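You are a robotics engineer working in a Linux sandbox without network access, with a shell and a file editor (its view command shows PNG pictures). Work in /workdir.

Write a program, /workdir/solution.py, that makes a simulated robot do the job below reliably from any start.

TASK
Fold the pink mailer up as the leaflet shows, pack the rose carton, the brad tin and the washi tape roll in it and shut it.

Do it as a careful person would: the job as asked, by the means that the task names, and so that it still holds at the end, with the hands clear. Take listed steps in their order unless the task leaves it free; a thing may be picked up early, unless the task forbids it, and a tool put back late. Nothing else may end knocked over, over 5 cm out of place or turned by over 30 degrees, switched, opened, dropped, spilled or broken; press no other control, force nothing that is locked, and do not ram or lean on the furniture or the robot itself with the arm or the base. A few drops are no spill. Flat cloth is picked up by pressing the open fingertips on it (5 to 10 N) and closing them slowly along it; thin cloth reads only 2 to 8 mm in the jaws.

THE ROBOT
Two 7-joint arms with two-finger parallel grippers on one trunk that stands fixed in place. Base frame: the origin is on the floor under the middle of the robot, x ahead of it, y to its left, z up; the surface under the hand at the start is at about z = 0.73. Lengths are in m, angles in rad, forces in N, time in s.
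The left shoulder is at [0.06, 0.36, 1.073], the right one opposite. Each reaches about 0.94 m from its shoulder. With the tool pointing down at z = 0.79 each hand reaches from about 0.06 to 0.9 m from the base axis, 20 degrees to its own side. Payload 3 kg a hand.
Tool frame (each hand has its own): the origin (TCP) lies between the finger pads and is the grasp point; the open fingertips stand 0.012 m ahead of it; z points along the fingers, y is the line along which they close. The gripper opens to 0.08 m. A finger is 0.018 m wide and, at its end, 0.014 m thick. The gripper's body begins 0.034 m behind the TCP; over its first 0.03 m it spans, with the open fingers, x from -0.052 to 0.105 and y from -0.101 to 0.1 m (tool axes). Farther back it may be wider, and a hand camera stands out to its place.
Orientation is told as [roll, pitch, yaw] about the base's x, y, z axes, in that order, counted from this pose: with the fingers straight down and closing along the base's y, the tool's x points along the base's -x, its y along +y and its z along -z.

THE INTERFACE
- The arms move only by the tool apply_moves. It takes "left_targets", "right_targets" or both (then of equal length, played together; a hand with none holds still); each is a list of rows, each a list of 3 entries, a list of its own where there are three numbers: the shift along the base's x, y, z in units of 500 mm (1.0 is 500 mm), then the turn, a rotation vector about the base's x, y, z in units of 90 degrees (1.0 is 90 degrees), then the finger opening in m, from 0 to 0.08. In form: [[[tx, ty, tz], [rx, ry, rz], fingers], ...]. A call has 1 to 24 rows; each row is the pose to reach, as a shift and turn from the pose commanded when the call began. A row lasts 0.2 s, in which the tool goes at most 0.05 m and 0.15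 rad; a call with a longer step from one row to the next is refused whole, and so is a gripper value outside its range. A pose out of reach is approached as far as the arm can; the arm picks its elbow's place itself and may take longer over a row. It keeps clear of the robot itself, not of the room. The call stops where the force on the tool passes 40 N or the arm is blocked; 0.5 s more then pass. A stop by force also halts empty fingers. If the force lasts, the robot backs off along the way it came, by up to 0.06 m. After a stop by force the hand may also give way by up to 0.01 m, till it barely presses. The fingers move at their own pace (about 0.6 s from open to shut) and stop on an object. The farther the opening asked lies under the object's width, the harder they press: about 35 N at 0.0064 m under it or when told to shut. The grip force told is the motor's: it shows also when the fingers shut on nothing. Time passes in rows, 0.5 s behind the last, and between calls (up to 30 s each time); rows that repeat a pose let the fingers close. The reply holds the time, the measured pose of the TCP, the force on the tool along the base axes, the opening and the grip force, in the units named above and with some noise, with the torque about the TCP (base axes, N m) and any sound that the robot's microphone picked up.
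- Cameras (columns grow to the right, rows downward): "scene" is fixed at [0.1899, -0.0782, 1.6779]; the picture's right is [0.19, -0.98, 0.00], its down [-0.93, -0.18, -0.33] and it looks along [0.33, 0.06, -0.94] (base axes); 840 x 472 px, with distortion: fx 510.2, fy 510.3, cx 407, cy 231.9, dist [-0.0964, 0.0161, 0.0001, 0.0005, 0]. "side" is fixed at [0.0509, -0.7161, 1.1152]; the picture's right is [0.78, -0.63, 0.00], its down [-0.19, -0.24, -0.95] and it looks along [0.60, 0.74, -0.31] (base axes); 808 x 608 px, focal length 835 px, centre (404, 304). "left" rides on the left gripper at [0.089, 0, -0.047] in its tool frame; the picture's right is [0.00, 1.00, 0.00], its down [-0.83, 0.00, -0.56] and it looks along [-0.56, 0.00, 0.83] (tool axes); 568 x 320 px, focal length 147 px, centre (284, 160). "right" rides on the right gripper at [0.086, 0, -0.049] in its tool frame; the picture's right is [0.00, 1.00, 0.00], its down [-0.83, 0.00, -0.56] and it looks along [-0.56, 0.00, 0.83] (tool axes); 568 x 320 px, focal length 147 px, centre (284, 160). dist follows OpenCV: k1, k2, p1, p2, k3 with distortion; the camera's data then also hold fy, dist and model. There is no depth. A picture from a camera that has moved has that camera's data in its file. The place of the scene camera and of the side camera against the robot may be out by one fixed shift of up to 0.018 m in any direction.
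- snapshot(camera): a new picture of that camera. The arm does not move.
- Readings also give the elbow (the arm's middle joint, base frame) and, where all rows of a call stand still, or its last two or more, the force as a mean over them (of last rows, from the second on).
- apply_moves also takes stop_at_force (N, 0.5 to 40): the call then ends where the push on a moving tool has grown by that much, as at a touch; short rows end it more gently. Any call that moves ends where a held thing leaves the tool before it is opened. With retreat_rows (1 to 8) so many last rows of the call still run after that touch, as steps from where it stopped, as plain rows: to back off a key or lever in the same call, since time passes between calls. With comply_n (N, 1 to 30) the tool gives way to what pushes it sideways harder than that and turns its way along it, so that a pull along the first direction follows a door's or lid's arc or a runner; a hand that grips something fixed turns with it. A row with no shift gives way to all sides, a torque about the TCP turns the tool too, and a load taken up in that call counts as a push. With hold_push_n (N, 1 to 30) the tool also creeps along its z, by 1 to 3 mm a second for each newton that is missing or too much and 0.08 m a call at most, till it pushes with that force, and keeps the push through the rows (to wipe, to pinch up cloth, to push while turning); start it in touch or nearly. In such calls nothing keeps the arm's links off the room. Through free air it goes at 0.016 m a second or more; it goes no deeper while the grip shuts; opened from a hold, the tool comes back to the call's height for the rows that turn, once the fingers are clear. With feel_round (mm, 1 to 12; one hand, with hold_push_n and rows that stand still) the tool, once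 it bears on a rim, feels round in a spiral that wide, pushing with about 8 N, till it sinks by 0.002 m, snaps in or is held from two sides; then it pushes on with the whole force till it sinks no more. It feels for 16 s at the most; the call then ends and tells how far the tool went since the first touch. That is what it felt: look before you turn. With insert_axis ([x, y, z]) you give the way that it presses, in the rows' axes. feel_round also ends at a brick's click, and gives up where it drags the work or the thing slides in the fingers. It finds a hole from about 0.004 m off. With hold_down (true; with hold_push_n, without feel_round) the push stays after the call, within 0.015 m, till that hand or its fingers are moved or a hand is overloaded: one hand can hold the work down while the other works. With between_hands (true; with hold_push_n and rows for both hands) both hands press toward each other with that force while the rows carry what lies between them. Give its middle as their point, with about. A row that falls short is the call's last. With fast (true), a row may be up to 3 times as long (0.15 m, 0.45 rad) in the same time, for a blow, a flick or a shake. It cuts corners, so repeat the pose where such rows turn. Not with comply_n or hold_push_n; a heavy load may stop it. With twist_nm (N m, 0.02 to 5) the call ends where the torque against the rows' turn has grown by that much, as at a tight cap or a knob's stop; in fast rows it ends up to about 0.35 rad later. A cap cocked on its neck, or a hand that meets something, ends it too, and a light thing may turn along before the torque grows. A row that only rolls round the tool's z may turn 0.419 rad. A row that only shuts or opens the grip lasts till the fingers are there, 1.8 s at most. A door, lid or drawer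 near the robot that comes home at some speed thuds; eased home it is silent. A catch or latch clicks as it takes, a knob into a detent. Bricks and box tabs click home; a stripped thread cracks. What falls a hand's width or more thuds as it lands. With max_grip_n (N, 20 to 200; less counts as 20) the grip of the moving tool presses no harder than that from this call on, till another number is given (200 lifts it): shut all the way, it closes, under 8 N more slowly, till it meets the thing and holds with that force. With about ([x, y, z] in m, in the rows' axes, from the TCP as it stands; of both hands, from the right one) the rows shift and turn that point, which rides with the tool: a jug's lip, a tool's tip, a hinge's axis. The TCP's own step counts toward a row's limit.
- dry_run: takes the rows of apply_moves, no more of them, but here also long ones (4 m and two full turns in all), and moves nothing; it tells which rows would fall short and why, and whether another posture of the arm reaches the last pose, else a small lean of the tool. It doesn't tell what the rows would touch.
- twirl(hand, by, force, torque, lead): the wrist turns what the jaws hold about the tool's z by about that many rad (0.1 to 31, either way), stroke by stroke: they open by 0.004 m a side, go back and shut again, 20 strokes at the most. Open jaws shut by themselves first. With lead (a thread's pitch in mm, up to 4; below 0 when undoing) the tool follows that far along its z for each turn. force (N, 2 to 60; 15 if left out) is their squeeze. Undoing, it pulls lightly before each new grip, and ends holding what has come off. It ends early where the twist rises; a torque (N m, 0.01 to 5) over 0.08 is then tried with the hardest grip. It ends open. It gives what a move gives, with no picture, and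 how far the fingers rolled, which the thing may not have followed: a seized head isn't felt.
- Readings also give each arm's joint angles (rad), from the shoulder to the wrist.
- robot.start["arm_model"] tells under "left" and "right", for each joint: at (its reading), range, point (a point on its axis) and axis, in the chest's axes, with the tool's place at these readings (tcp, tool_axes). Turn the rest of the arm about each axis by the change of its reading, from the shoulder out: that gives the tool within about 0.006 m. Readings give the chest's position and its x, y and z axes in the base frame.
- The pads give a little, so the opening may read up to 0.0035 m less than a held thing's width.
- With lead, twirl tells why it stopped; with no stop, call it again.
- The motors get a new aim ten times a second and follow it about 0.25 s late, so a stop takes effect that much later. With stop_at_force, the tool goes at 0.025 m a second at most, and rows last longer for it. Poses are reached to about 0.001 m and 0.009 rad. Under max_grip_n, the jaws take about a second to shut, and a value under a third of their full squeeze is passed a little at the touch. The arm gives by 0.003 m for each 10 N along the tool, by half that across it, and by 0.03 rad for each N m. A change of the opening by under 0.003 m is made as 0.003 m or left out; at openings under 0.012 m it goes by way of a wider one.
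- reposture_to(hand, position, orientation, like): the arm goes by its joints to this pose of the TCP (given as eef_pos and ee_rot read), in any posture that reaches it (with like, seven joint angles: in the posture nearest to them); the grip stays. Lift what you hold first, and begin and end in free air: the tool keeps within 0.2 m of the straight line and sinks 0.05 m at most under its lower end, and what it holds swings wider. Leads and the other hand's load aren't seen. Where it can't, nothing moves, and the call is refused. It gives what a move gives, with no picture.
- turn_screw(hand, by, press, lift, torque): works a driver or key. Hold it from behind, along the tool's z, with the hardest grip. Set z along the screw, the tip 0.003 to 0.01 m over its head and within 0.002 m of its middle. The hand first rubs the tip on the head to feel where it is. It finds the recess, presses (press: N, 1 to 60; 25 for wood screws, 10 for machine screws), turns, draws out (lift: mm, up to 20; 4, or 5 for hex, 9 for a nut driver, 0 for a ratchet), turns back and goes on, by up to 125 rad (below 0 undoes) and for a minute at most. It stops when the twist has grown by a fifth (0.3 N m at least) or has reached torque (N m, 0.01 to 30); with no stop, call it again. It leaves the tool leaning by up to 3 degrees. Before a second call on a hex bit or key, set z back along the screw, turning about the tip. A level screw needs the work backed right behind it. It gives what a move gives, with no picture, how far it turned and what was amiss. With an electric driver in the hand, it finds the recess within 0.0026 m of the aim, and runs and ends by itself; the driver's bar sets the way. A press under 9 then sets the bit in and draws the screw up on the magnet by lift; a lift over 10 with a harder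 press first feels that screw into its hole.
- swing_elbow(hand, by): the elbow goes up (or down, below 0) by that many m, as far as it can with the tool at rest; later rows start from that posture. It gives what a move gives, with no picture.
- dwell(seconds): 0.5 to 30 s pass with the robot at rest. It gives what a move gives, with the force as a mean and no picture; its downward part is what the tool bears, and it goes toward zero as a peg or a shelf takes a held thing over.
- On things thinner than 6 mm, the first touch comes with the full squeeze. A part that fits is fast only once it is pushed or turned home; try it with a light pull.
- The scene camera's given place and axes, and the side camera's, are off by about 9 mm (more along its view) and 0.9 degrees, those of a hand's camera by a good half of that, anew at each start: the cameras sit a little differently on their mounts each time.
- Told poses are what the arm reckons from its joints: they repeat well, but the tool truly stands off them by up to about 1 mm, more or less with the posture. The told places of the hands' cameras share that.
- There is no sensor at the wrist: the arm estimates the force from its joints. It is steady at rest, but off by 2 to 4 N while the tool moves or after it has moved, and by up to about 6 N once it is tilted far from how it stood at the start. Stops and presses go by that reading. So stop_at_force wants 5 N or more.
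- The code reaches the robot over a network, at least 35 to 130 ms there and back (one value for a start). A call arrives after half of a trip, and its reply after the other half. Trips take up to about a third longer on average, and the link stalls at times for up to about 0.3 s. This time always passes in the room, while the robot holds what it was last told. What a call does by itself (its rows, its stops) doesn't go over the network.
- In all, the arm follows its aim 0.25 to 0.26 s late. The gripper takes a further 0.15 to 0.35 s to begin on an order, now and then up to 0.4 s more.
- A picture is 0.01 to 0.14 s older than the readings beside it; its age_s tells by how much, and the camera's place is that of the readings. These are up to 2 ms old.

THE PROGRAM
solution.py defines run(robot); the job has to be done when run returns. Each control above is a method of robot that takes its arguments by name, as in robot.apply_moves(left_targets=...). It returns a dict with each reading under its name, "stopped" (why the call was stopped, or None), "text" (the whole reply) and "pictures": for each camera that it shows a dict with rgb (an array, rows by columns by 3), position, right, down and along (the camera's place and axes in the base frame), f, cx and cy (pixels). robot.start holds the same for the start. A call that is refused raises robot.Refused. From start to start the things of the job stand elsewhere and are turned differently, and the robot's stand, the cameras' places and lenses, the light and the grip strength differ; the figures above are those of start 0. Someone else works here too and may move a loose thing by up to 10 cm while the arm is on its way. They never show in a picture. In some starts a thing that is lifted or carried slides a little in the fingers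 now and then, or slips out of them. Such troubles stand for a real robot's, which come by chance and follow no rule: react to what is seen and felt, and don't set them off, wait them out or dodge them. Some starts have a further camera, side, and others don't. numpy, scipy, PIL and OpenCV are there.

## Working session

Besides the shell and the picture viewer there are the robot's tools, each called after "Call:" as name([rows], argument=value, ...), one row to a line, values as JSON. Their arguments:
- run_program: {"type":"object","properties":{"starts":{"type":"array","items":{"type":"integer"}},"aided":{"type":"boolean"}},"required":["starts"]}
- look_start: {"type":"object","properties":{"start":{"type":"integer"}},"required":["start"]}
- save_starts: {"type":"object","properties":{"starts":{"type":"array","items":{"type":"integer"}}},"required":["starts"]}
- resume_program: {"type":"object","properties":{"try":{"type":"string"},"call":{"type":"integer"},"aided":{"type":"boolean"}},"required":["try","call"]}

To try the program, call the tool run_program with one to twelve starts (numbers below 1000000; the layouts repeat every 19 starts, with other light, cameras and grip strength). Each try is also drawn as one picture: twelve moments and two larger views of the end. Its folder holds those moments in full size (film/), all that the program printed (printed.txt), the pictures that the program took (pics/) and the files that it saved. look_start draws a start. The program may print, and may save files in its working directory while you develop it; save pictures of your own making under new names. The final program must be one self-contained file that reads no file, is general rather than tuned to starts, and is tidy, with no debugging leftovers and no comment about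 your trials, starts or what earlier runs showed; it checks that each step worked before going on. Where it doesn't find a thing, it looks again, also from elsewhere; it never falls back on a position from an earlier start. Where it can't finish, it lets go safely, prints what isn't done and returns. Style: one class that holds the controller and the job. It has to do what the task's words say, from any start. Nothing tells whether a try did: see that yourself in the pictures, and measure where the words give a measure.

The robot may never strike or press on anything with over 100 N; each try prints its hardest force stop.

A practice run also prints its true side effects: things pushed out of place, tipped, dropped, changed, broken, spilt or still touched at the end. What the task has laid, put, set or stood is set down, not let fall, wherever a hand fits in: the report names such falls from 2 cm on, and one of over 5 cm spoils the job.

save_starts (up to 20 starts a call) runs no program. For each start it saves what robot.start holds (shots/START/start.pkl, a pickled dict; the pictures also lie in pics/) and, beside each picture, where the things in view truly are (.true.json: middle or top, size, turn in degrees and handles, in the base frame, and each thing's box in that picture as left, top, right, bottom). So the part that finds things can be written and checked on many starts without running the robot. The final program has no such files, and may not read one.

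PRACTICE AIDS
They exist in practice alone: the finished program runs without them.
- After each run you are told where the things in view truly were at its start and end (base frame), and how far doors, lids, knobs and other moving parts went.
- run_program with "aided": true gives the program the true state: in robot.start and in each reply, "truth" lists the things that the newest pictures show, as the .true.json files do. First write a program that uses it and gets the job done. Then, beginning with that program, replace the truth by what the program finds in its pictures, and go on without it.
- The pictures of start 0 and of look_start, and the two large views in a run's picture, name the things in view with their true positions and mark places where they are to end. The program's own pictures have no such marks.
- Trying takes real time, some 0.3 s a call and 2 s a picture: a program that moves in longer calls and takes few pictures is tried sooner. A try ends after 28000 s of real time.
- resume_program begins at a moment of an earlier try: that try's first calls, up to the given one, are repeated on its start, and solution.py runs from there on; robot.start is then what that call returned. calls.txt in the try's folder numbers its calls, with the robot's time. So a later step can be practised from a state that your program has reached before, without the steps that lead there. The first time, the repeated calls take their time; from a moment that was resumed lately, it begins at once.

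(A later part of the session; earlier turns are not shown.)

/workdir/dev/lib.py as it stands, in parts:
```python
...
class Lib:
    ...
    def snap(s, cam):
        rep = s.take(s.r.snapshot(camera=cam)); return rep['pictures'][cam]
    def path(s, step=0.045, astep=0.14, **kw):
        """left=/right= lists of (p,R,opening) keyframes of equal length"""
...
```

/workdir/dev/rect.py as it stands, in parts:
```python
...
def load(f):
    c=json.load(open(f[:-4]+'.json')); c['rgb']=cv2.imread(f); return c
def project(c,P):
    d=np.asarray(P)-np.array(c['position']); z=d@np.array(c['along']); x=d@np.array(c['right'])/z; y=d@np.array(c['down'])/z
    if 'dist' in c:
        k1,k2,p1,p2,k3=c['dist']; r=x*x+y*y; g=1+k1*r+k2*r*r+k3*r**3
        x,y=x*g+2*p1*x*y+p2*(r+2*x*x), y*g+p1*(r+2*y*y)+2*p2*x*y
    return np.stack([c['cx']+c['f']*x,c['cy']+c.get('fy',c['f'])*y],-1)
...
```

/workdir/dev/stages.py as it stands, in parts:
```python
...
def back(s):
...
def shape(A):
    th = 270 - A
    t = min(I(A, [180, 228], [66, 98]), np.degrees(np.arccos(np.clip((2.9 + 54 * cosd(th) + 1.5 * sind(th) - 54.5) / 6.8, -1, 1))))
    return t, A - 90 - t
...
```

View /workdir/v/m.png

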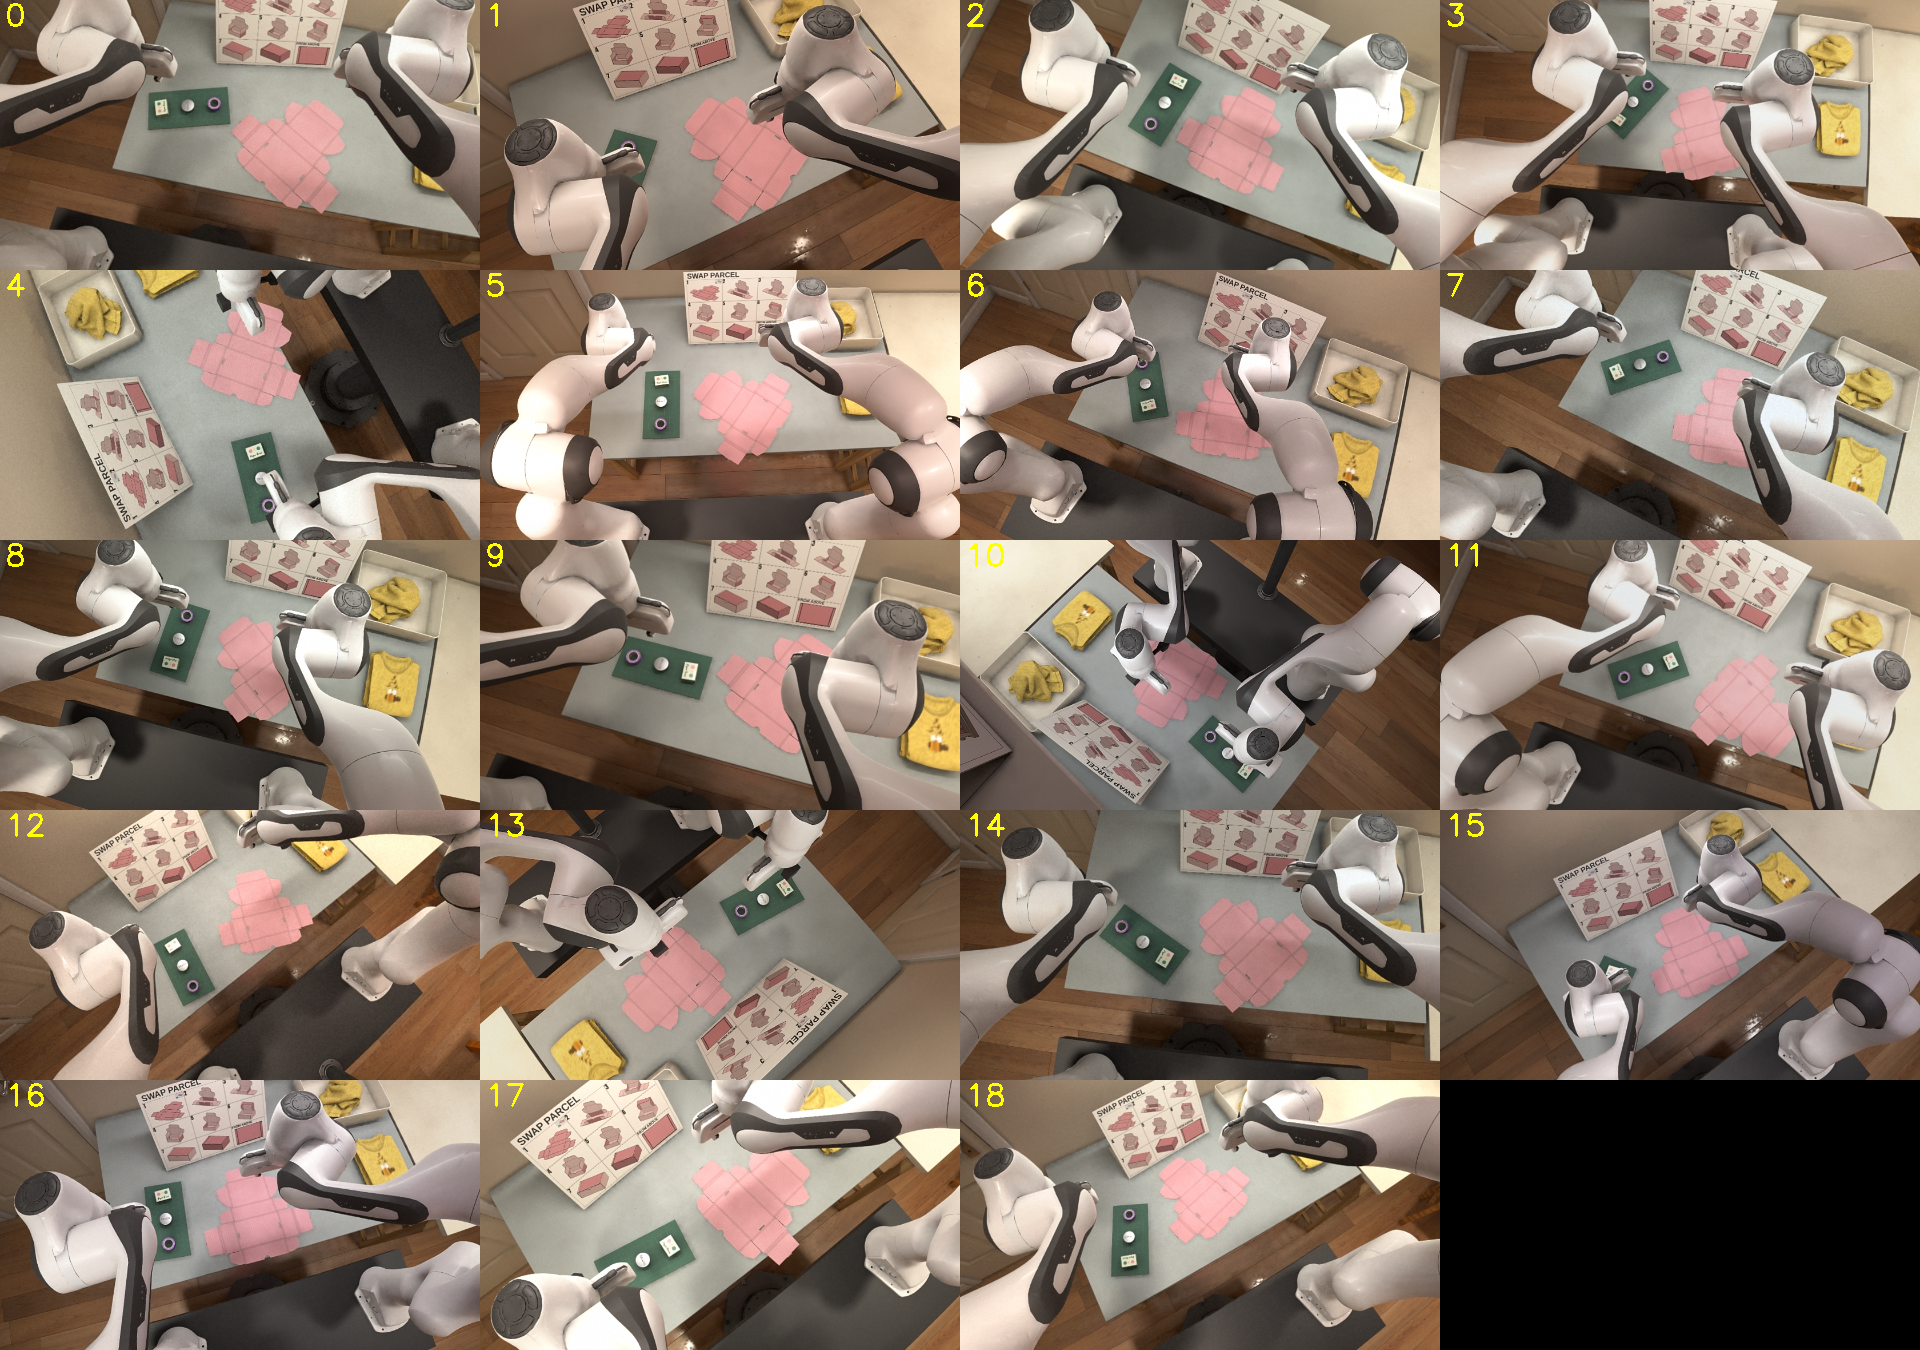

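```bash
cd /workdir && cat dev/rect.py && python3 - <<'E'
import sys; sys.path.insert(0,'dev')
import json,glob,cv2,numpy as np,pickle
from rect import *
ims=[]
for i in range(19):
    st=pickle.load(open(f'shots/{i}/start.pkl','rb')); p=st['pictures']['scene']
    xs=np.arange(1.05,.15,-.003); ys=np.arange(.55,-.8,-.003); X,Y=np.meshgrid(xs,ys,indexing='ij'); P=np.stack([X,Y,X*0+.73],-1).reshape(-1,3)
    R=np.array([p['right'],p['down'],p['along']]); Q=(P-p['position'])@R.T
    K=np.array([[p['f'],0,p['cx']],[0,p.get('fy',p['f']),p['cy']],[0,0,1]]); uv,_=cv2.projectPoints(Q,np.zeros(3),np.zeros(3),K,np.array(p.get('dist',[0]*5),float))
    uv=uv.reshape(len(xs),len(ys),2).astype(np.float32); im=cv2.remap(p['rgb'][...,::-1].copy(),uv[...,0],uv[...,1],1)
    for x in np.arange(.2,1.05,.1): r=int((1.05-x)/.003); im[r,::4]=(255,255,0) if abs(x-.5)>.01 else (0,0,255)
    for y in np.arange(-.7,.55,.1): c=int((.55-y)/.003); im[::4,c]=(255,255,0) if abs(y)>.01 else (0,0,255)
    cv2.putText(im,str(i),(5,25),0,1,(0,255,255),2); ims.append(im)
ims.append(ims[0]*0)
cv2.imwrite('v/m.png',np.vstack([np.hstack(ims[k:k+4]) for k in range(0,20,4)]))
E
```

```text
import cv2, numpy as np, json, sys
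def load(f):
    c=json.load(open(f[:-4]+'.json')); c['rgb']=cv2.imread(f); return c
def project(c,P):
    d=np.asarray(P)-np.array(c['position']); z=d@np.array(c['along']); x=d@np.array(c['right'])/z; y=d@np.array(c['down'])/z
    if 'dist' in c:
        k1,k2,p1,p2,k3=c['dist']; r=x*x+y*y; g=1+k1*r+k2*r*r+k3*r**3
        x,y=x*g+2*p1*x*y+p2*(r+2*x*x), y*g+p1*(r+2*y*y)+2*p2*x*y
    return np.stack([c['cx']+c['f']*x,c['cy']+c.get('fy',c['f'])*y],-1)
def rect(c,cen,yaw,x0,x1,y0,y1,s,z=.733):
    X,Y=np.meshgrid(np.arange(x0,x1,1/s),np.arange(y1,y0,-1/s)); a=np.radians(yaw)
    P=np.stack([cen[0]+(X*np.cos(a)-Y*np.sin(a))/1000,cen[1]+(X*np.sin(a)+Y*np.cos(a))/1000,np.full_like(X,z)],-1)
    uv=(project(c,P)-.5).astype(np.float32)
    return cv2.remap(c['rgb'],uv[...,0],uv[...,1],cv2.INTER_CUBIC)
```

View /workdir/v/m.png

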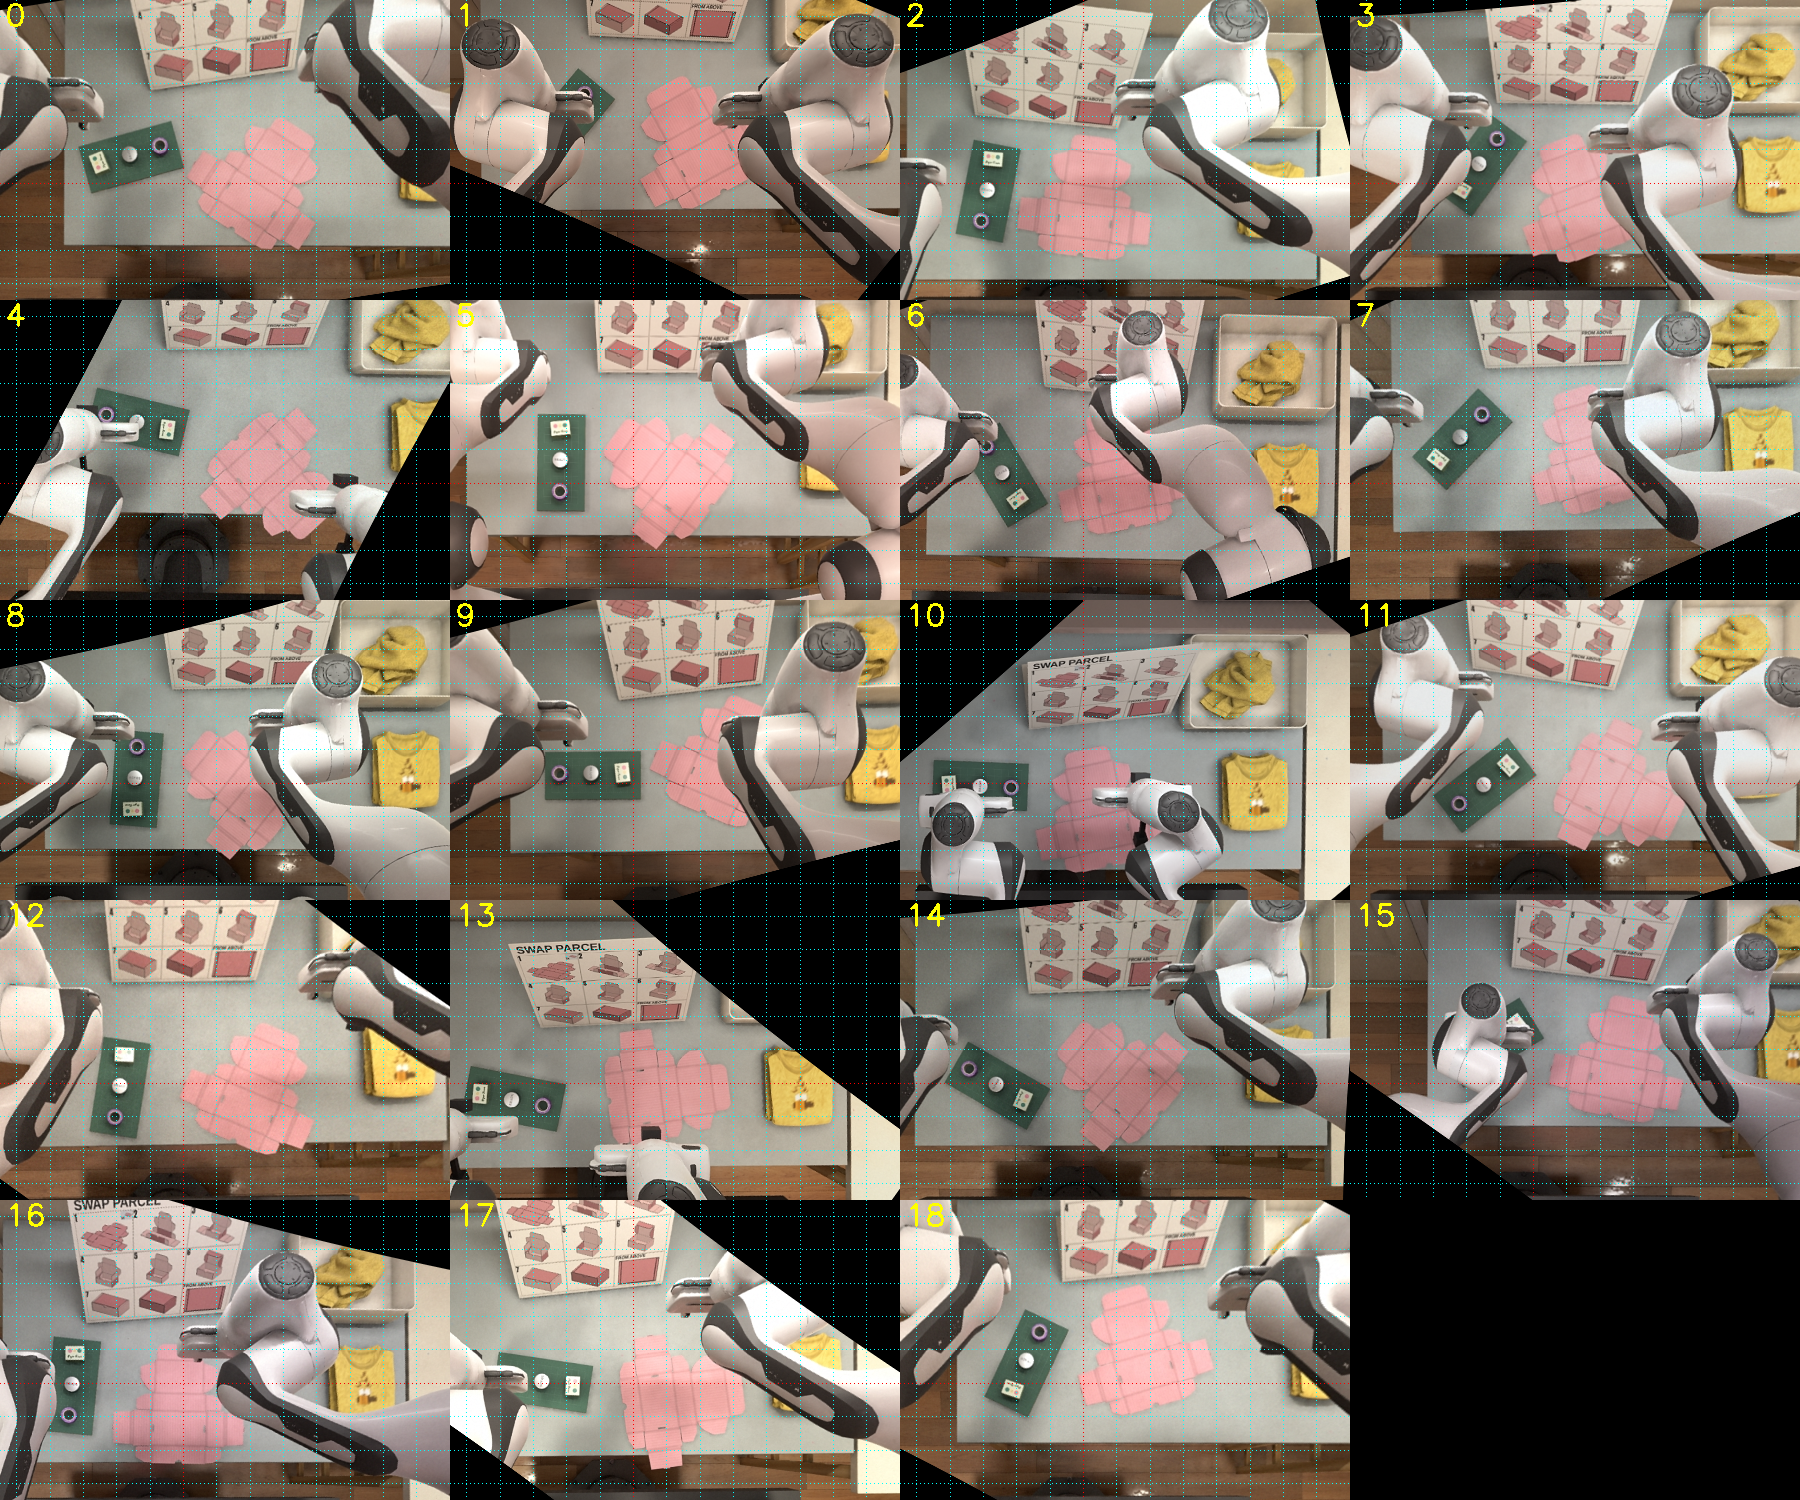

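```bash
cd /workdir
ls runs/033_start13 runs/033_start13/pics | head -30; cat runs/033_start13/pics/$(ls runs/033_start13/pics | grep -v true | grep left.json | head -1); echo; for i in 0 1 2 3 4 5 6 7 8 9; do python3 -c "
import json,pickle
d=json.load(open('shots/$i/pics/000_scene.true.json')); th=d['things'] if isinstance(d,dict) else d
st=pickle.load(open('shots/$i/start.pkl','rb')); 
print([t['foot_top_z'] for t in th if t['name']=='pink mailer'], st['left_eef_pos'], st['right_eef_pos'], [(k,p['f'],p['rgb'].shape[:2],'dist' in p, [round(x,2) for x in p['position']]) for k,p in st['pictures'].items()])"; done; du -sh runs
```

```text
runs/033_start13:
calls.txt
film
film.png
pics
printed.txt
solution.py

runs/033_start13/pics:
303_scene.json
303_scene.png
304_left.json
304_left.png
305_scene.json
305_scene.png
306_left.json
306_left.png
307_right.json
307_right.png
317_scene.json
317_scene.png
318_left.json
318_left.png
320_scene.json
320_scene.png
321_left.json
321_left.png
323_scene.json
323_scene.png
324_left.json
{"position": [0.4372, 0.1556, 0.9685], "right": [1.0, -0.0062, -0.002], "down": [-0.0041, -0.826, 0.5636], "along": [-0.0052, -0.5636, -0.826], "f": 146.8, "cx": 284.0, "cy": 160.0, "age_s": 0.05}
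[[0.73, 0.733]] [0.5092, 0.2218, 1.0493] [0.5713, -0.3187, 1.0674] [('scene', 510.2, (472, 840), True, [np.float64(0.19), np.float64(-0.08), np.float64(1.68)]), ('right', 146.8, (320, 568), False, [np.float64(0.49), np.float64(-0.32), np.float64(1.12)]), ('left', 146.8, (320, 568), False, [np.float64(0.42), np.float64(0.22), np.float64(1.1)]), ('side', 835.2, (608, 808), False, [np.float64(0.05), np.float64(-0.72), np.float64(1.12)])]
[[0.73, 0.733]] [0.5892, 0.1986, 0.9989] [0.5774, -0.2256, 1.0162] [('scene', 574.9, (472, 840), True, [np.float64(0.37), np.float64(0.04), np.float64(1.68)]), ('right', 146.8, (320, 568), False, [np.float64(0.49), np.float64(-0.23), np.float64(1.07)]), ('left', 146.8, (320, 568), False, [np.float64(0.5), np.float64(0.2), np.float64(1.05)]), ('side', 776.4, (608, 808), False, [np.float64(0.32), np.float64(0.7), np.float64(1.18)])]
[[0.73, 0.733]] [0.4445, 0.3956, 1.0275] [0.5857, -0.1176, 1.0215] [('scene', 470.0, (472, 840), True, [np.float64(0.3), np.float64(0.11), np.float64(1.7)]), ('right', 146.8, (320, 568), False, [np.float64(0.5), np.float64(-0.12), np.float64(1.07)]), ('left', 146.8, (320, 568), False, [np.float64(0.36), np.float64(0.4), np.float64(1.08)]), ('side', 835.2, (608, 808), False, [np.float64(0.23), np.float64(0.9), np.float64(1.09)])]
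[[0.73, 0.733]] [0.5527, 0.163, 1.072] [0.5083, -0.2134, 1.0529] [('scene', 429.1, (472, 840), True, [np.float64(0.35), np.float64(-0.02), np.float64(1.72)]), ('right', 146.8, (320, 568), False, [np.float64(0.43), np.float64(-0.21), np.float64(1.09)]), ('left', 146.8, (320, 568), False, [np.float64(0.47), np.float64(0.16), np.float64(1.12)]), ('side', 720.5, (608, 808), False, [np.float64(0.18), np.float64(-0.75), np.float64(1.2)])]
[[0.73, 0.733]] [0.6718, 0.1797, 0.9904] [0.5464, -0.322, 1.0236] [('scene', 514.5, (472, 840), True, [np.float64(0.71), np.float64(-0.03), np.float64(1.75)]), ('right', 146.8, (320, 568), False, [np.float64(0.46), np.float64(-0.32), np.float64(1.07)]), ('left', 146.8, (320, 568), False, [np.float64(0.59), np.float64(0.18), np.float64(1.04)]), ('side', 758.2, (608, 808), False, [np.float64(0.43), np.float64(-0.92), np.float64(1.1)])]
[[0.73, 0.733]] [0.5999, 0.31, 0.9922] [0.5678, -0.2031, 1.0597] [('scene', 606.0, (472, 840), True, [np.float64(0.02), np.float64(0.04), np.float64(2.0)]), ('right', 146.8, (320, 568), False, [np.float64(0.48), np.float64(-0.2), np.float64(1.11)]), ('left', 146.8, (320, 568), False, [np.float64(0.51), np.float64(0.31), np.float64(1.04)]), ('side', 835.2, (608, 808), False, [np.float64(0.18), np.float64(0.78), np.float64(1.11)])]
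[[0.73, 0.733]] [0.5042, 0.2587, 1.0124] [0.592, -0.1489, 1.0054] [('scene', 606.0, (472, 840), True, [np.float64(0.11), np.float64(-0.12), np.float64(2.02)]), ('right', 146.8, (320, 568), False, [np.float64(0.51), np.float64(-0.15), np.float64(1.05)]), ('left', 146.8, (320, 568), False, [np.float64(0.42), np.float64(0.26), np.float64(1.06)]), ('side', 732.0, (608, 808), False, [np.float64(0.22), np.float64(-0.71), np.float64(1.17)])]
[[0.73, 0.733]] [0.5958, 0.2884, 0.9835] [0.5982, -0.2405, 0.9717] [('scene', 459.6, (472, 840), True, [np.float64(0.32), np.float64(-0.08), np.float64(1.67)]), ('right', 146.8, (320, 568), False, [np.float64(0.51), np.float64(-0.24), np.float64(1.02)]), ('left', 146.8, (320, 568), False, [np.float64(0.51), np.float64(0.29), np.float64(1.03)]), ('side', 835.2, (608, 808), False, [np.float64(0.17), np.float64(-1.02), np.float64(1.28)])]
[[0.73, 0.733]] [0.5363, 0.1696, 0.9736] [0.5413, -0.2709, 0.976] [('scene', 481.7, (472, 840), True, [np.float64(0.33), np.float64(-0.1), np.float64(1.73)]), ('right', 146.8, (320, 568), False, [np.float64(0.46), np.float64(-0.27), np.float64(1.03)]), ('left', 146.8, (320, 568), False, [np.float64(0.45), np.float64(0.17), np.float64(1.02)]), ('side', 737.0, (608, 808), False, [np.float64(0.26), np.float64(-0.84), np.float64(1.2)])]
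[[0.73, 0.733]] [0.5074, 0.1291, 1.0337] [0.4788, -0.3135, 1.0294] [('scene', 580.4, (472, 840), True, [np.float64(0.2), np.float64(-0.14), np.float64(1.7)]), ('right', 146.8, (320, 568), False, [np.float64(0.39), np.float64(-0.31), np.float64(1.08)]), ('left', 146.8, (320, 568), False, [np.float64(0.42), np.float64(0.13), np.float64(1.08)]), ('side', 817.6, (608, 808), False, [np.float64(0.23), np.float64(-0.88), np.float64(1.08)])]
739M	runs
```

```bash
cd /workdir && cat dev/m.py; ls runs/047_start13/pics | grep png | tr '\n' ' '; echo; ls runs/032_start13/pics | grep png | tr '\n' ' '; python3 - <<'E'
import cv2,numpy as np,glob
f=['shots/0/pics/000_right.png','shots/5/pics/000_right.png','shots/10/pics/000_right.png','shots/12/pics/000_left.png','runs/033_start13/pics/304_left.png','runs/033_start13/pics/307_right.png']
f+=sorted(glob.glob('runs/047_start13/pics/*left.png'))[1:7:2]
ims=[cv2.imread(x) for x in f]
cv2.imwrite('v/m.png',np.vstack([np.hstack(ims[k:k+3]) for k in range(0,9,3)]))
E
```

```text
import sys,cv2,numpy as np
d=sys.argv[1]; ims=[cv2.imread(f'/workdir/runs/{d}/pics/{n}.png') for n in sys.argv[2:]]
ims=[cv2.resize(i,(760,int(760*i.shape[0]/i.shape[1]))) for i in ims]; h=max(i.shape[0] for i in ims)
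ims=[np.vstack([i,np.zeros((h-i.shape[0],760,3),np.uint8)]) for i in ims]
for i,n in zip(ims,sys.argv[2:]): cv2.putText(i,n,(5,20),0,.6,(0,255,255),2)
if len(ims)%2: ims.append(np.zeros_like(ims[0]))
cv2.imwrite('/workdir/v/m.png',np.vstack([np.hstack(ims[k:k+2]) for k in range(0,len(ims),2)]))
468_scene.png 469_left.png 470_scene.png 474_left.png 476_scene.png 482_scene.png 483_right.png 491_scene.png 492_right.png 495_right.png 497_scene.png 499_scene.png 502_scene.png 503_left.png 506_left.png 508_scene.png 510_scene.png 512_scene.png 513_left.png 514_right.png 516_scene.png 520_scene.png 524_left.png 531_scene.png 532_left.png 534_scene.png 535_right.png 537_scene.png 538_right.png 539_left.png 541_scene.png 542_left.png 543_right.png 
224_scene.png 225_left.png 232_left.png 235_left.png 237_scene.png 238_left.png 240_scene.png 241_left.png 243_scene.png 244_left.png 247_scene.png 248_left.png 249_right.png 253_scene.png 258_scene.png 264_right.png 266_right.png 268_scene.png 269_right.png 271_scene.png 272_right.png 274_scene.png 275_right.png 278_scene.png 279_left.png 280_right.png 287_scene.png 288_right.png 290_scene.png 291_right.png 293_scene.png 294_left.png 295_right.png 297_scene.png 298_left.png 299_right.png 308_scene.png 309_left.png 311_scene.png 312_left.png 314_scene.png 315_left.png 316_right.png 318_scene.png 319_left.png 320_right.png 323_scene.png 324_left.png 325_right.png 328_scene.png 330_scene.png 331_left.png 332_right.png 335_scene.png 336_left.png 337_right.png 339_scene.png 344_scene.png 350_scene.png 351_left.png 353_scene.png 354_left.png 356_scene.png 357_left.png 358_right.png 360_scene.png 361_left.png 362_right.png 364_scene.png 365_left.png 366_right.png 369_scene.png 371_scene.png 374_scene.png 375_left.png 376_right.png 379_scene.png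 380_left.png 381_right.png 
```

View /workdir/v/m.png

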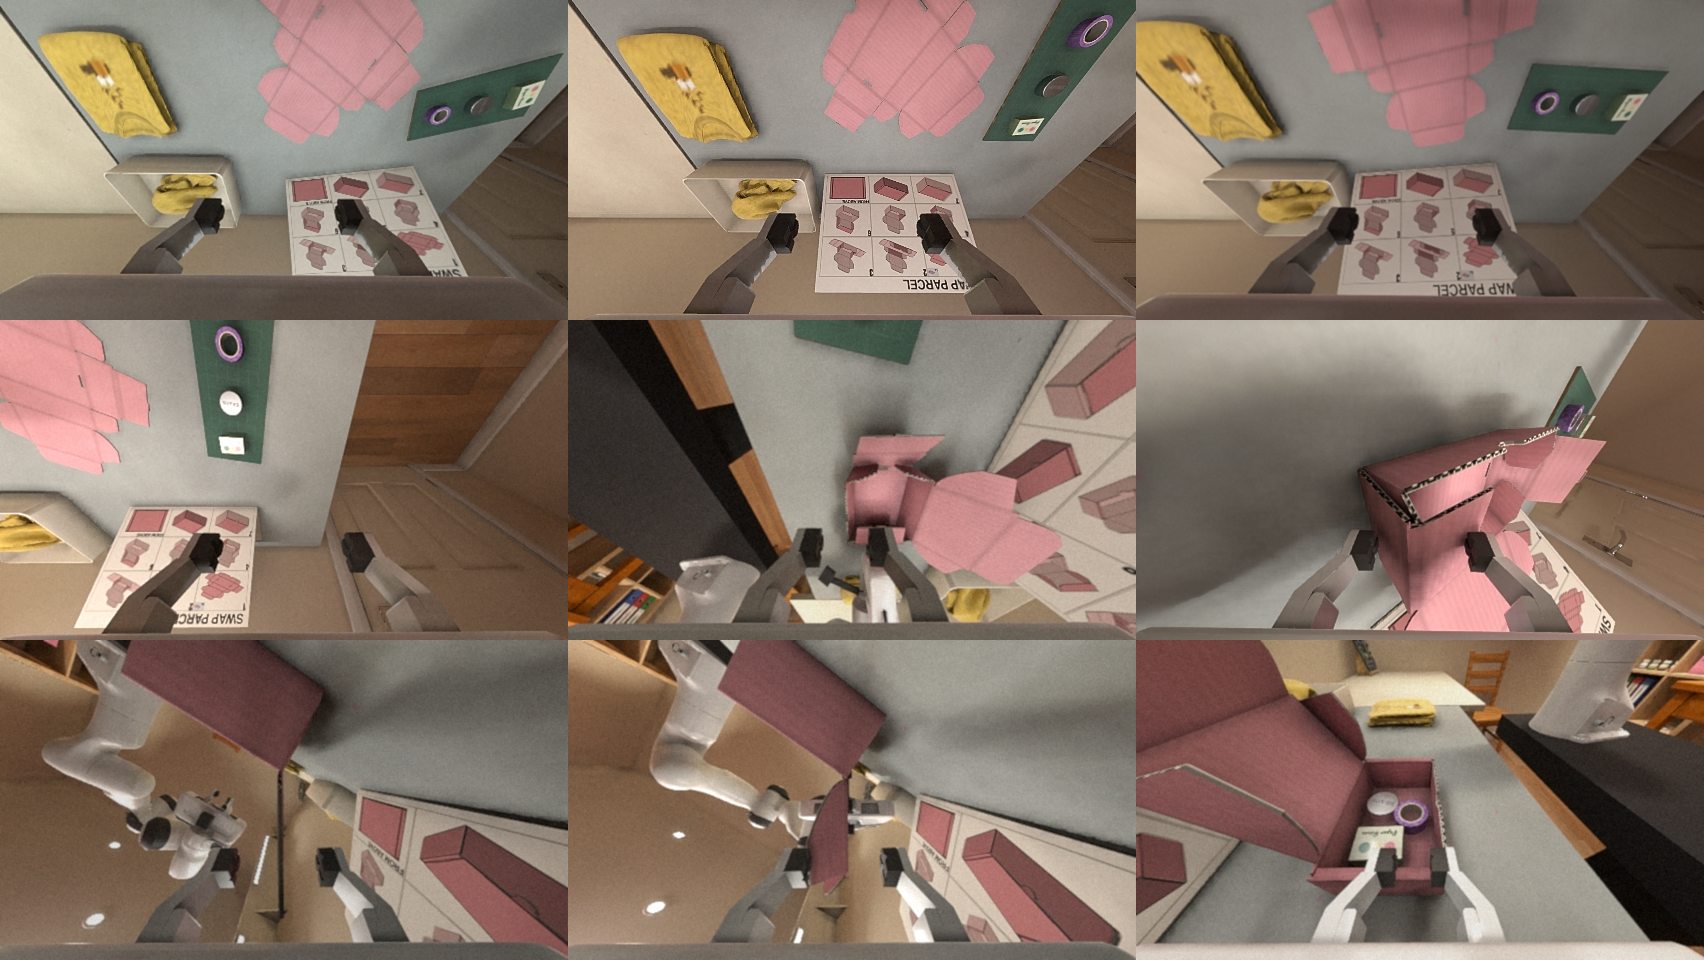

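```bash
cd /workdir && cat dev/e9.py dev/e10.py dev/e11.py; tail -n 32 runs/022_start13/printed.txt | cut -c1-260; echo; cut -c1-220 runs/032_start13/printed.txt | head -30;  echo; cut -c1-220 runs/033_start13/printed.txt
```

```text
def run(robot):
    s = resumed(robot); back(s)
def run(robot):
    s = resumed(robot); B = s.B; h = 'right'; N = ('back wall', 'lid', 'front wall')
    s.B = B = rz(-173); s.c = V(.475, -.059, .73); s.cmd['left'][0] = s.cmd['left'][0] - V(0, 0, .008); s.cmd['right'][2] = 0
    def pinch(a, l, o, back=0, gam=35):
        Rf, t = frames({'back': a, 'lid': l})['lid']; z = -V(-sind(gam), cosd(gam), 0); x = V(-cosd(gam), -sind(gam), 0)
        return (s.P(*(Rf @ (V(-98, 170, 1.5) - back * z) + t)), B @ Rf @ np.c_[x, np.cross(z, x), z], o)
    for a in (148, 153, 158): s.go(h, *pinch(a, 83 - a, 0), step=.003); s.ang(str(a), ['scene', 'right'], *N); s.show('')
    stroke(s, h, lambda a: pinch(a, I(a, [72, 158], [-22, -75]), 0.), 158, 72, 5)
    s.path(right=[pinch(72, -22, .07)] * 3 + [pinch(72, -22, .07, 90)]); s.ang('rel', ['scene', 'right'], *N)
    s.go('left', s.cmd['left'][0] + V(0, 0, .02), step=.01); s.go('left', s.cmd['left'][0] + V(0, 0, .12))
    s.go(h, s.cmd[h][0] + V(0, -.05, .12)); s.post(h, V(.45, -.40, 1.0), rz(90) @ R0, 40)
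    s.snap('scene'); s.boxpose(); grab(s, 1); carry(s, 1, (.45, -.08), -90); s.ang('carried', ['scene'], *N); ears(s, 1)
    s.go('right', s.cmd['right'][0] + V(0, -.1, .03)); ungrab(s, 1); s.go('left', s.cmd['left'][0] + V(0, .1, .03))
    s.snap('scene'); s.boxpose(); grab(s, -1, 73); ears(s, -1)
def run(robot):
    s = resumed(robot); s.B = rz(-90); s.c = V(.4995, -.0595, .73); s.cmd['right'][2] = 0
    side(s, -1)
post right [-2.16  0.75  2.08  2.61 -0.74  1.08 -1.11] [-2.12  0.78  2.05  2.61 -0.78  1.11 -1.07] err 0.0010  t=138
post left [-0.41  0.89  0.97  1.8  -0.19  1.08 -2.54] [-0.42  0.89  0.98  1.8  -0.2   1.08 -2.53] err 0.0004  t=143
grab t=151.1 l p=[0.526  0.0003 0.7718] err=[-0.1  0.7  0.3] aerr=0.3 F=[-1.1  4.5 -2.2] o=0.0029
carried t=155.6 l p=[ 0.3973 -0.0211  0.7713] err=[ 0.2  0.9 -0.2] aerr=0.3 F=[ 2.1  4.3 -0.7] o=0.0029
carried t=156 {'back wall': 71.3, 'lid': -27.0, 'front wall': 87.3} [0.45, -0.078, 0.732] -90.0 0
post right [-1.35  0.73  1.27  2.6  -0.45  0.41 -1.29] [-1.35  0.73  1.27  2.6  -0.45  0.41 -1.29] err 0.0004  t=158
45 t=164 {'back wall': 85.0, 'front wall': 87.3, 'right back ear': 40.0, 'right front ear': -1.0} [0.45, -0.079, 0.732] -90.0 0
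90 t=168 {'back wall': 77.7, 'front wall': 87.2, 'right back ear': 86.7, 'right front ear': -1.0} [0.45, -0.079, 0.732] -90.0 0
143 t=171 {'back wall': 61.7, 'front wall': 86.7, 'right back ear': 135.7, 'right front ear': -1.0} [0.451, -0.078, 0.732] -90.0 0
rel t=175 {'back wall': 63.1, 'front wall': 87.1, 'right back ear': 70.0, 'right front ear': -1.0} [0.45, -0.079, 0.732] -90.0 0
max t=185 {'back wall': 64.4, 'front wall': 87.1, 'right back ear': 70.0, 'right front ear': 138.3} [0.45, -0.079, 0.732] -90.0 1
 t=184.7 l p=[ 0.397  -0.0213  0.7716] err=[-0.1  0.7  0.1] aerr=0.5 F=[0.2 1.7 0.4] o=0.0029
 t=184.7 r p=[ 0.4301 -0.1502  0.7665] err=[ 0.2 -0.3  0.6] aerr=0.4 F=[ 0.7 -0.7 -1.8] o=0.0000
rel t=189 {'back wall': 65.0, 'front wall': 87.2, 'right back ear': 70.0, 'right front ear': 71.5} [0.45, -0.079, 0.732] -90.0 0
   SHORT
       []
    t=193.2 l p=[ 0.3866 -0.019   0.7779] err=[ 27.6 -52.  -83. ] aerr=0.5 F=[ 1.  -0.1  0.9] o=0.0300
[[0.361, 0.641, 0.412, 2.585, -0.04, -0.576, -0.981]]
Traceback (most recent call last):
  File "solution.py", line 303, in run
    s.go('right', s.cmd['right'][0] + V(0, -.1, .03)); ungrab(s, 1); s.go('left', s.cmd['left'][0] + V(0, .1, .03))
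                                                       ~~~~~~^^^^^^
  File "solution.py", line 276, in ungrab
    s.path(**{h: [W(s, g, holder(a, 0, **kw)) for a in np.linspace(88, w, 5)] + [W(s, g, holder(w, 30, **kw))] * 4 + [W(s, g, holder(w, 30, 110, **kw))]}, step=.02)
    ~~~~~~^^^^^^^^^^^^^^^^^^^^^^^^^^^^^^^^^^^^^^^^^^^^^^^^^^^^^^^^^^^^^^^^^^^^^^^^^^^^^^^^^^^^^^^^^^^^^^^^^^^^^^^^^^^^^^^^^^^^^^^^^^^^^^^^^^^^^^^^^^^^^^^^^^^^^^^^^^
  File "solution.py", line 123, in path
    raise SystemError('short')
SystemError: short

post left [-1.01  0.63  1.32  2.6   0.5   0.22 -0.29] [-1.01  0.63  1.32  2.6   0.5   0.23 -0.28] err 0.0002  t=250
under [0.3, -0.0, -0.0, 65.3, 75.1, 70.4, 73.0] [0.499, -0.061, 0.741] -90.0 [ 6. -1. 11.] [-0. -1. -1.] 0.0797 0.7881
down [9.8, 5.0, 4.3, 65.3, 74.5, 70.4, 73.0] [0.499, -0.06, 0.732] -90.0 [ 4. -0. 10.] [-0. -2. 12.] 0.0797 0.7882
A28 [28.4, 9.4, 8.3, 65.4, 74.5, 70.4, 73.0] [0.499, -0.06, 0.732] -90.0 [ 2.  4. -1.] [-0. -2. 12.] 0.0799 0.8246
A60 [63.8, 7.8, 6.7, 65.4, 74.5, 76.1, 80.0] [0.499, -0.06, 0.732] -90.0 [ 2.  2. -2.] [-0. -2. 12.] 0.0799 0.8544
A91 [92.4, 10.9, 9.2, 65.4, 74.5, 94.9, 97.9] [0.499, -0.06, 0.732] -90.0 [ 2.  2. -0.] [-0. -2. 12.] 0.0799 0.8594
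rel [44.3, 1.4, 1.4, 65.4, 74.6, 70.4, 73.0] [0.499, -0.06, 0.732] -90.0 [ 1.  4. -1.] [-1. -1. 11.] 0.0197 0.8497
post left [-0.81  1.02  1.23  2.49 -2.    0.49  0.33] [-0.8   0.99  1.23  2.49 -2.    0.47  0.35] err 0.0003  t=280
post right [-1.43  0.62  1.38  2.66  0.3   0.43 -0.34] [-1.43  0.62  1.38  2.66  0.3   0.43 -0.34] err 0.0007  t=288
under [0.9, 0.3, 0.0, 65.7, 74.8, 69.9, 71.3] [0.495, -0.06, 0.742] -90.0 [-0. -1. -1.] [ 2. -0. -0.] 0.0797 0.784
down [9.1, 4.7, 4.0, 65.7, 74.6, 69.9, 71.3] [0.495, -0.062, 0.732] -90.0 [ 0. -1. -1.] [ 3.  0. 11.] 0.0797 0.784
A28 [29.0, 9.8, 8.8, 65.7, 74.4, 69.9, 71.3] [0.495, -0.061, 0.732] -90.0 [ 1. -1.  0.] [ 2.  1. 11.] 0.0799 0.8251
A60 [63.5, 8.6, 7.4, 65.7, 74.4, 76.2, 79.9] [0.495, -0.061, 0.732] -90.0 [ 0. -2. -0.] [ 2.  1. 11.] 0.0797 0.8543
A91 [92.1, 11.6, 10.1, 65.7, 74.5, 94.2, 96.6] [0.495, -0.062, 0.732] -90.0 [-1. -1.  1.] [ 2.  1. 11.] 0.0797 0.8598
rel [44.6, 1.4, 1.4, 65.9, 74.6, 70.1, 71.4] [0.495, -0.062, 0.732] -90.0 [0. 0. 0.] [ 2.  1. 11.] 0.0206 0.8499
post right [-1.35  0.64  1.24  2.63 -0.51  0.4   0.32] [-1.34  0.62  1.24  2.63 -0.46  0.38  0.28] err 0.0005  t=310
B60 [71.2, 2.9, 2.3, 66.0, 74.7, 80.3, 83.0] [0.495, -0.061, 0.732] -90.0 [ 2. -0.  1.] [2. 1. 9.] 0.0523 0.8115
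B90 [95.5, 65.0, 22.0, 66.0, 74.8, 111.2, 112.6] [0.495, -0.061, 0.731] -90.0 [ 1. -3.  4.] [1. 2. 9.] 0.0526 0.7818
180 [94.1, 65.4, 19.8, 65.9, 74.7, 108.3, 109.0] [0.495, -0.061, 0.731] -90.0 [-0.  0.  2.] [1. 2. 9.] 0.0576 0.7819
free [93.0, 67.1, 19.4, 65.7, 74.6, 106.5, 106.8] [0.495, -0.06, 0.731] -90.0 [-2. -0.  4.] [-0.  2. -1.] 0.0576 0.7818
post left [-0.69  0.85  1.22  2.29 -0.97  0.56 -0.4 ] [-0.7   0.86  1.22  2.28 -0.97  0.57 -0.4 ] err 0.0004  t=324
press 3 [-0.6  2.6 10.6] t=332 {'back wall': 65.6, 'front wall': 74.5} [0.495, -0.059, 0.731] -90.0 0
closed t=335 {'back wall': 65.6, 'front wall': 79.8, 'right back ear': 90.0, 'right front ear': 94.9} [0.493, -0.06, 0.731] -88.0 0
 t=335.0 l p=[0.4964 0.0286 0.7948] err=[ 1.6 -0.5  4.7] aerr=0.9 F=[ 2.   2.1 10.7] o=0.0384
pressed [90.5, 71.0, 18.0, 65.6, 79.8, 90.0, 94.9] [0.492, -0.06, 0.731] -88.0 [0. 0. 1.] [ 2.  3. 14.] 0.0576 0.7818
A248 [88.6, 73.6, 88.3, 83.8, 80.2, 89.2, 89.1] [0.492, -0.058, 0.731] -89.0 [-2.  1. -0.] [ 3.  3. 13.] 0.024 0.7605
   STOP stopped in row 10 (right hand): the held thing left the tool; the commanded pose is now the measured one
   STOP stopped in row 1 (right hand): the held thing left the tool; the commanded pose is now the measured one
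A270 [90.0, 67.7, 112.3, 84.0, 80.8, 89.2, 89.5] [0.492, -0.059, 0.732] -89.0 [-1.  4.  1.] [ 2.  2. 14.] 0.0091 0.7599
down8 [90.1, 67.1, 112.9, 84.0, 80.9, 89.2, 89.6] [0.493, -0.059, 0.731] -89.0 [-9. -2. 21.] [ 3.  3. 15.] 0.0091 0.7598

free [93.0, 67.1, 19.4, 65.7, 74.6, 106.5, 106.7] [0.495, -0.06, 0.731] -90.0 [-2. -0.  3.] [-0.  1. -1.] 0.0576 0.7816
post left [-0.69  0.85  1.22  2.29 -0.97  0.56 -0.4 ] [-0.7   0.86  1.22  2.28 -0.96  0.57 -0.41] err 0.0005  t=326
press 4 [-1.2  2.8 12.6] t=334 {'back wall': 65.6, 'front wall': 75.1} [0.495, -0.059, 0.731] -90.0 0
closed t=337 {'back wall': 65.6, 'front wall': 89.6, 'left back ear': 91.7, 'left front ear': 91.1, 'left outer wall': 42.7} [0.494, -0.06, 0.731] -89.0 0
 t=336.9 l p=[0.4957 0.0199 0.7954] err=[ 0.9 -0.7  6.3] aerr=1.3 F=[ 1.6  1.5 15.9] o=0.0379
pressed [90.4, 71.5, 17.6, 65.6, 89.6, 89.8, 89.8] [0.494, -0.06, 0.731] -89.0 [-0. -0.  0.] [ 2.  1. 15.] 0.0576 0.7816
A248 [88.3, 81.5, 79.1, 85.7, 89.2, 89.2, 89.3] [0.494, -0.059, 0.731] -90.0 [-0.  1.  2.] [ 2.  3. 15.] 0.024 0.7598
   STOP stopped in row 10 (right hand): the held thing left the tool; the commanded pose is now the measured one
A270 [89.7, 77.4, 102.9, 85.6, 89.3, 89.2, 89.5] [0.494, -0.059, 0.732] -90.0 [ 2.  2. -0.] [ 1.  0. 14.] 0.0096 0.7602
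       ['heard: click']
down8 [89.6, 81.2, 99.2, 86.1, 89.3, 89.2, 89.4] [0.494, -0.06, 0.731] -90.0 [0. 3. 4.] [ 1.  0. 13.] 0.0096 0.7533
down12 [89.6, 83.6, 96.8, 86.1, 89.3, 89.2, 89.4] [0.494, -0.06, 0.731] -90.0 [-0.  2. 12.] [ 1.  1. 13.] 0.0096 0.7529
down14 [89.5, 90.3, 90.0, 86.1, 89.3, 89.2, 89.4] [0.494, -0.06, 0.731] -90.0 [-2.  0. 17.] [ 1.  1. 13.] 0.0096 0.7521
down16 [89.5, 90.5, 89.8, 86.1, 89.3, 89.2, 89.4] [0.494, -0.06, 0.731] -90.0 [-3. -1. 21.] [ 1.  1. 13.] 0.0096 0.7521
up [89.5, 89.6, 89.6, 86.3, 89.4, 89.2, 89.4] [0.494, -0.06, 0.731] -90.0 [-1.  2. -1.] [ 1.  2. 14.] 0.0295 0.9102
alone [89.4, 89.6, 89.6, 87.0, 89.2, 89.2, 89.4] [0.495, -0.061, 0.731] -90.0 [ 1. -1.  0.] [ 6. -1. -1.] 0.0295 0.9097
post right [-1.21  0.99  1.27  2.62 -1.28  0.46 -0.46] [-1.2   0.96  1.26  2.63 -1.25  0.42 -0.47] err 0.0005  t=374
post left [-0.98  0.67  1.15  2.56 -0.67  0.3   0.71] [-0.97  0.65  1.14  2.57 -0.61  0.28  0.66] err 0.0004  t=381
B60 [72.1, 2.3, 1.7, 87.7, 89.1, 87.3, 87.8] [0.494, -0.061, 0.732] -90.0 [ 2.  0. -1.] [-0. -2. 10.] 0.0516 0.8118
B90 [90.4, 80.3, 10.6, 87.9, 88.5, 90.0, 90.0] [0.495, -0.061, 0.732] -90.0 [ 0.  3. -0.] [-0. -1. 10.] 0.0518 0.7821
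180 [90.4, 79.7, 8.1, 88.0, 88.4, 89.8, 89.8] [0.495, -0.061, 0.732] -90.0 [1. 2. 1.] [-0. -2. 10.] 0.0581 0.7822
   STOP stopped in row 18 (left hand): the held thing left the tool; the commanded pose is now the measured one
A248 [90.3, 98.9, 58.5, 88.0, 88.4, 89.8, 89.8] [0.495, -0.061, 0.731] -90.0 [-0.  1.  2.] [-1.  1.  0.] 0.024 0.7617
   STOP stopped in row 11 (left hand): the held thing left the tool; the commanded pose is now the measured one
   STOP stopped in row 1 (left hand): the held thing left the tool; the commanded pose is now the measured one
A270 [89.7, 76.4, 103.9, 88.1, 88.4, 89.8, 89.5] [0.494, -0.061, 0.732] -90.0 [-0.  0.  1.] [0. 1. 0.] 0.0096 0.761
down8 [90.4, 78.9, 101.5, 88.1, 88.5, 89.8, 89.8] [0.494, -0.061, 0.732] -90.0 [-5.  5. 21.] [1. 1. 0.] 0.0094 0.7606
       ['heard: click']
down12 [90.4, 79.9, 100.5, 88.4, 88.5, 89.8, 89.8] [0.494, -0.062, 0.732] -90.0 [-6.  6. 30.] [2. 0. 0.] 0.0094 0.7604
up [89.5, 83.1, 96.1, 89.0, 88.7, 89.8, 89.4] [0.494, -0.061, 0.732] -90.0 [ 2. -0. -1.] [ 0. -2.  0.] 0.0305 0.9092
end t=417 {'left outer wall': 89.5, 'left wall top': 83.1, 'left inner wall': 96.1, 'right outer wall': 89.4, 'right wall top': 89.6, 'right inner wall': 89.6, 'back wall': 89.1, 'front wall': 88.9, 'lid': -31.4} [0.493,
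```

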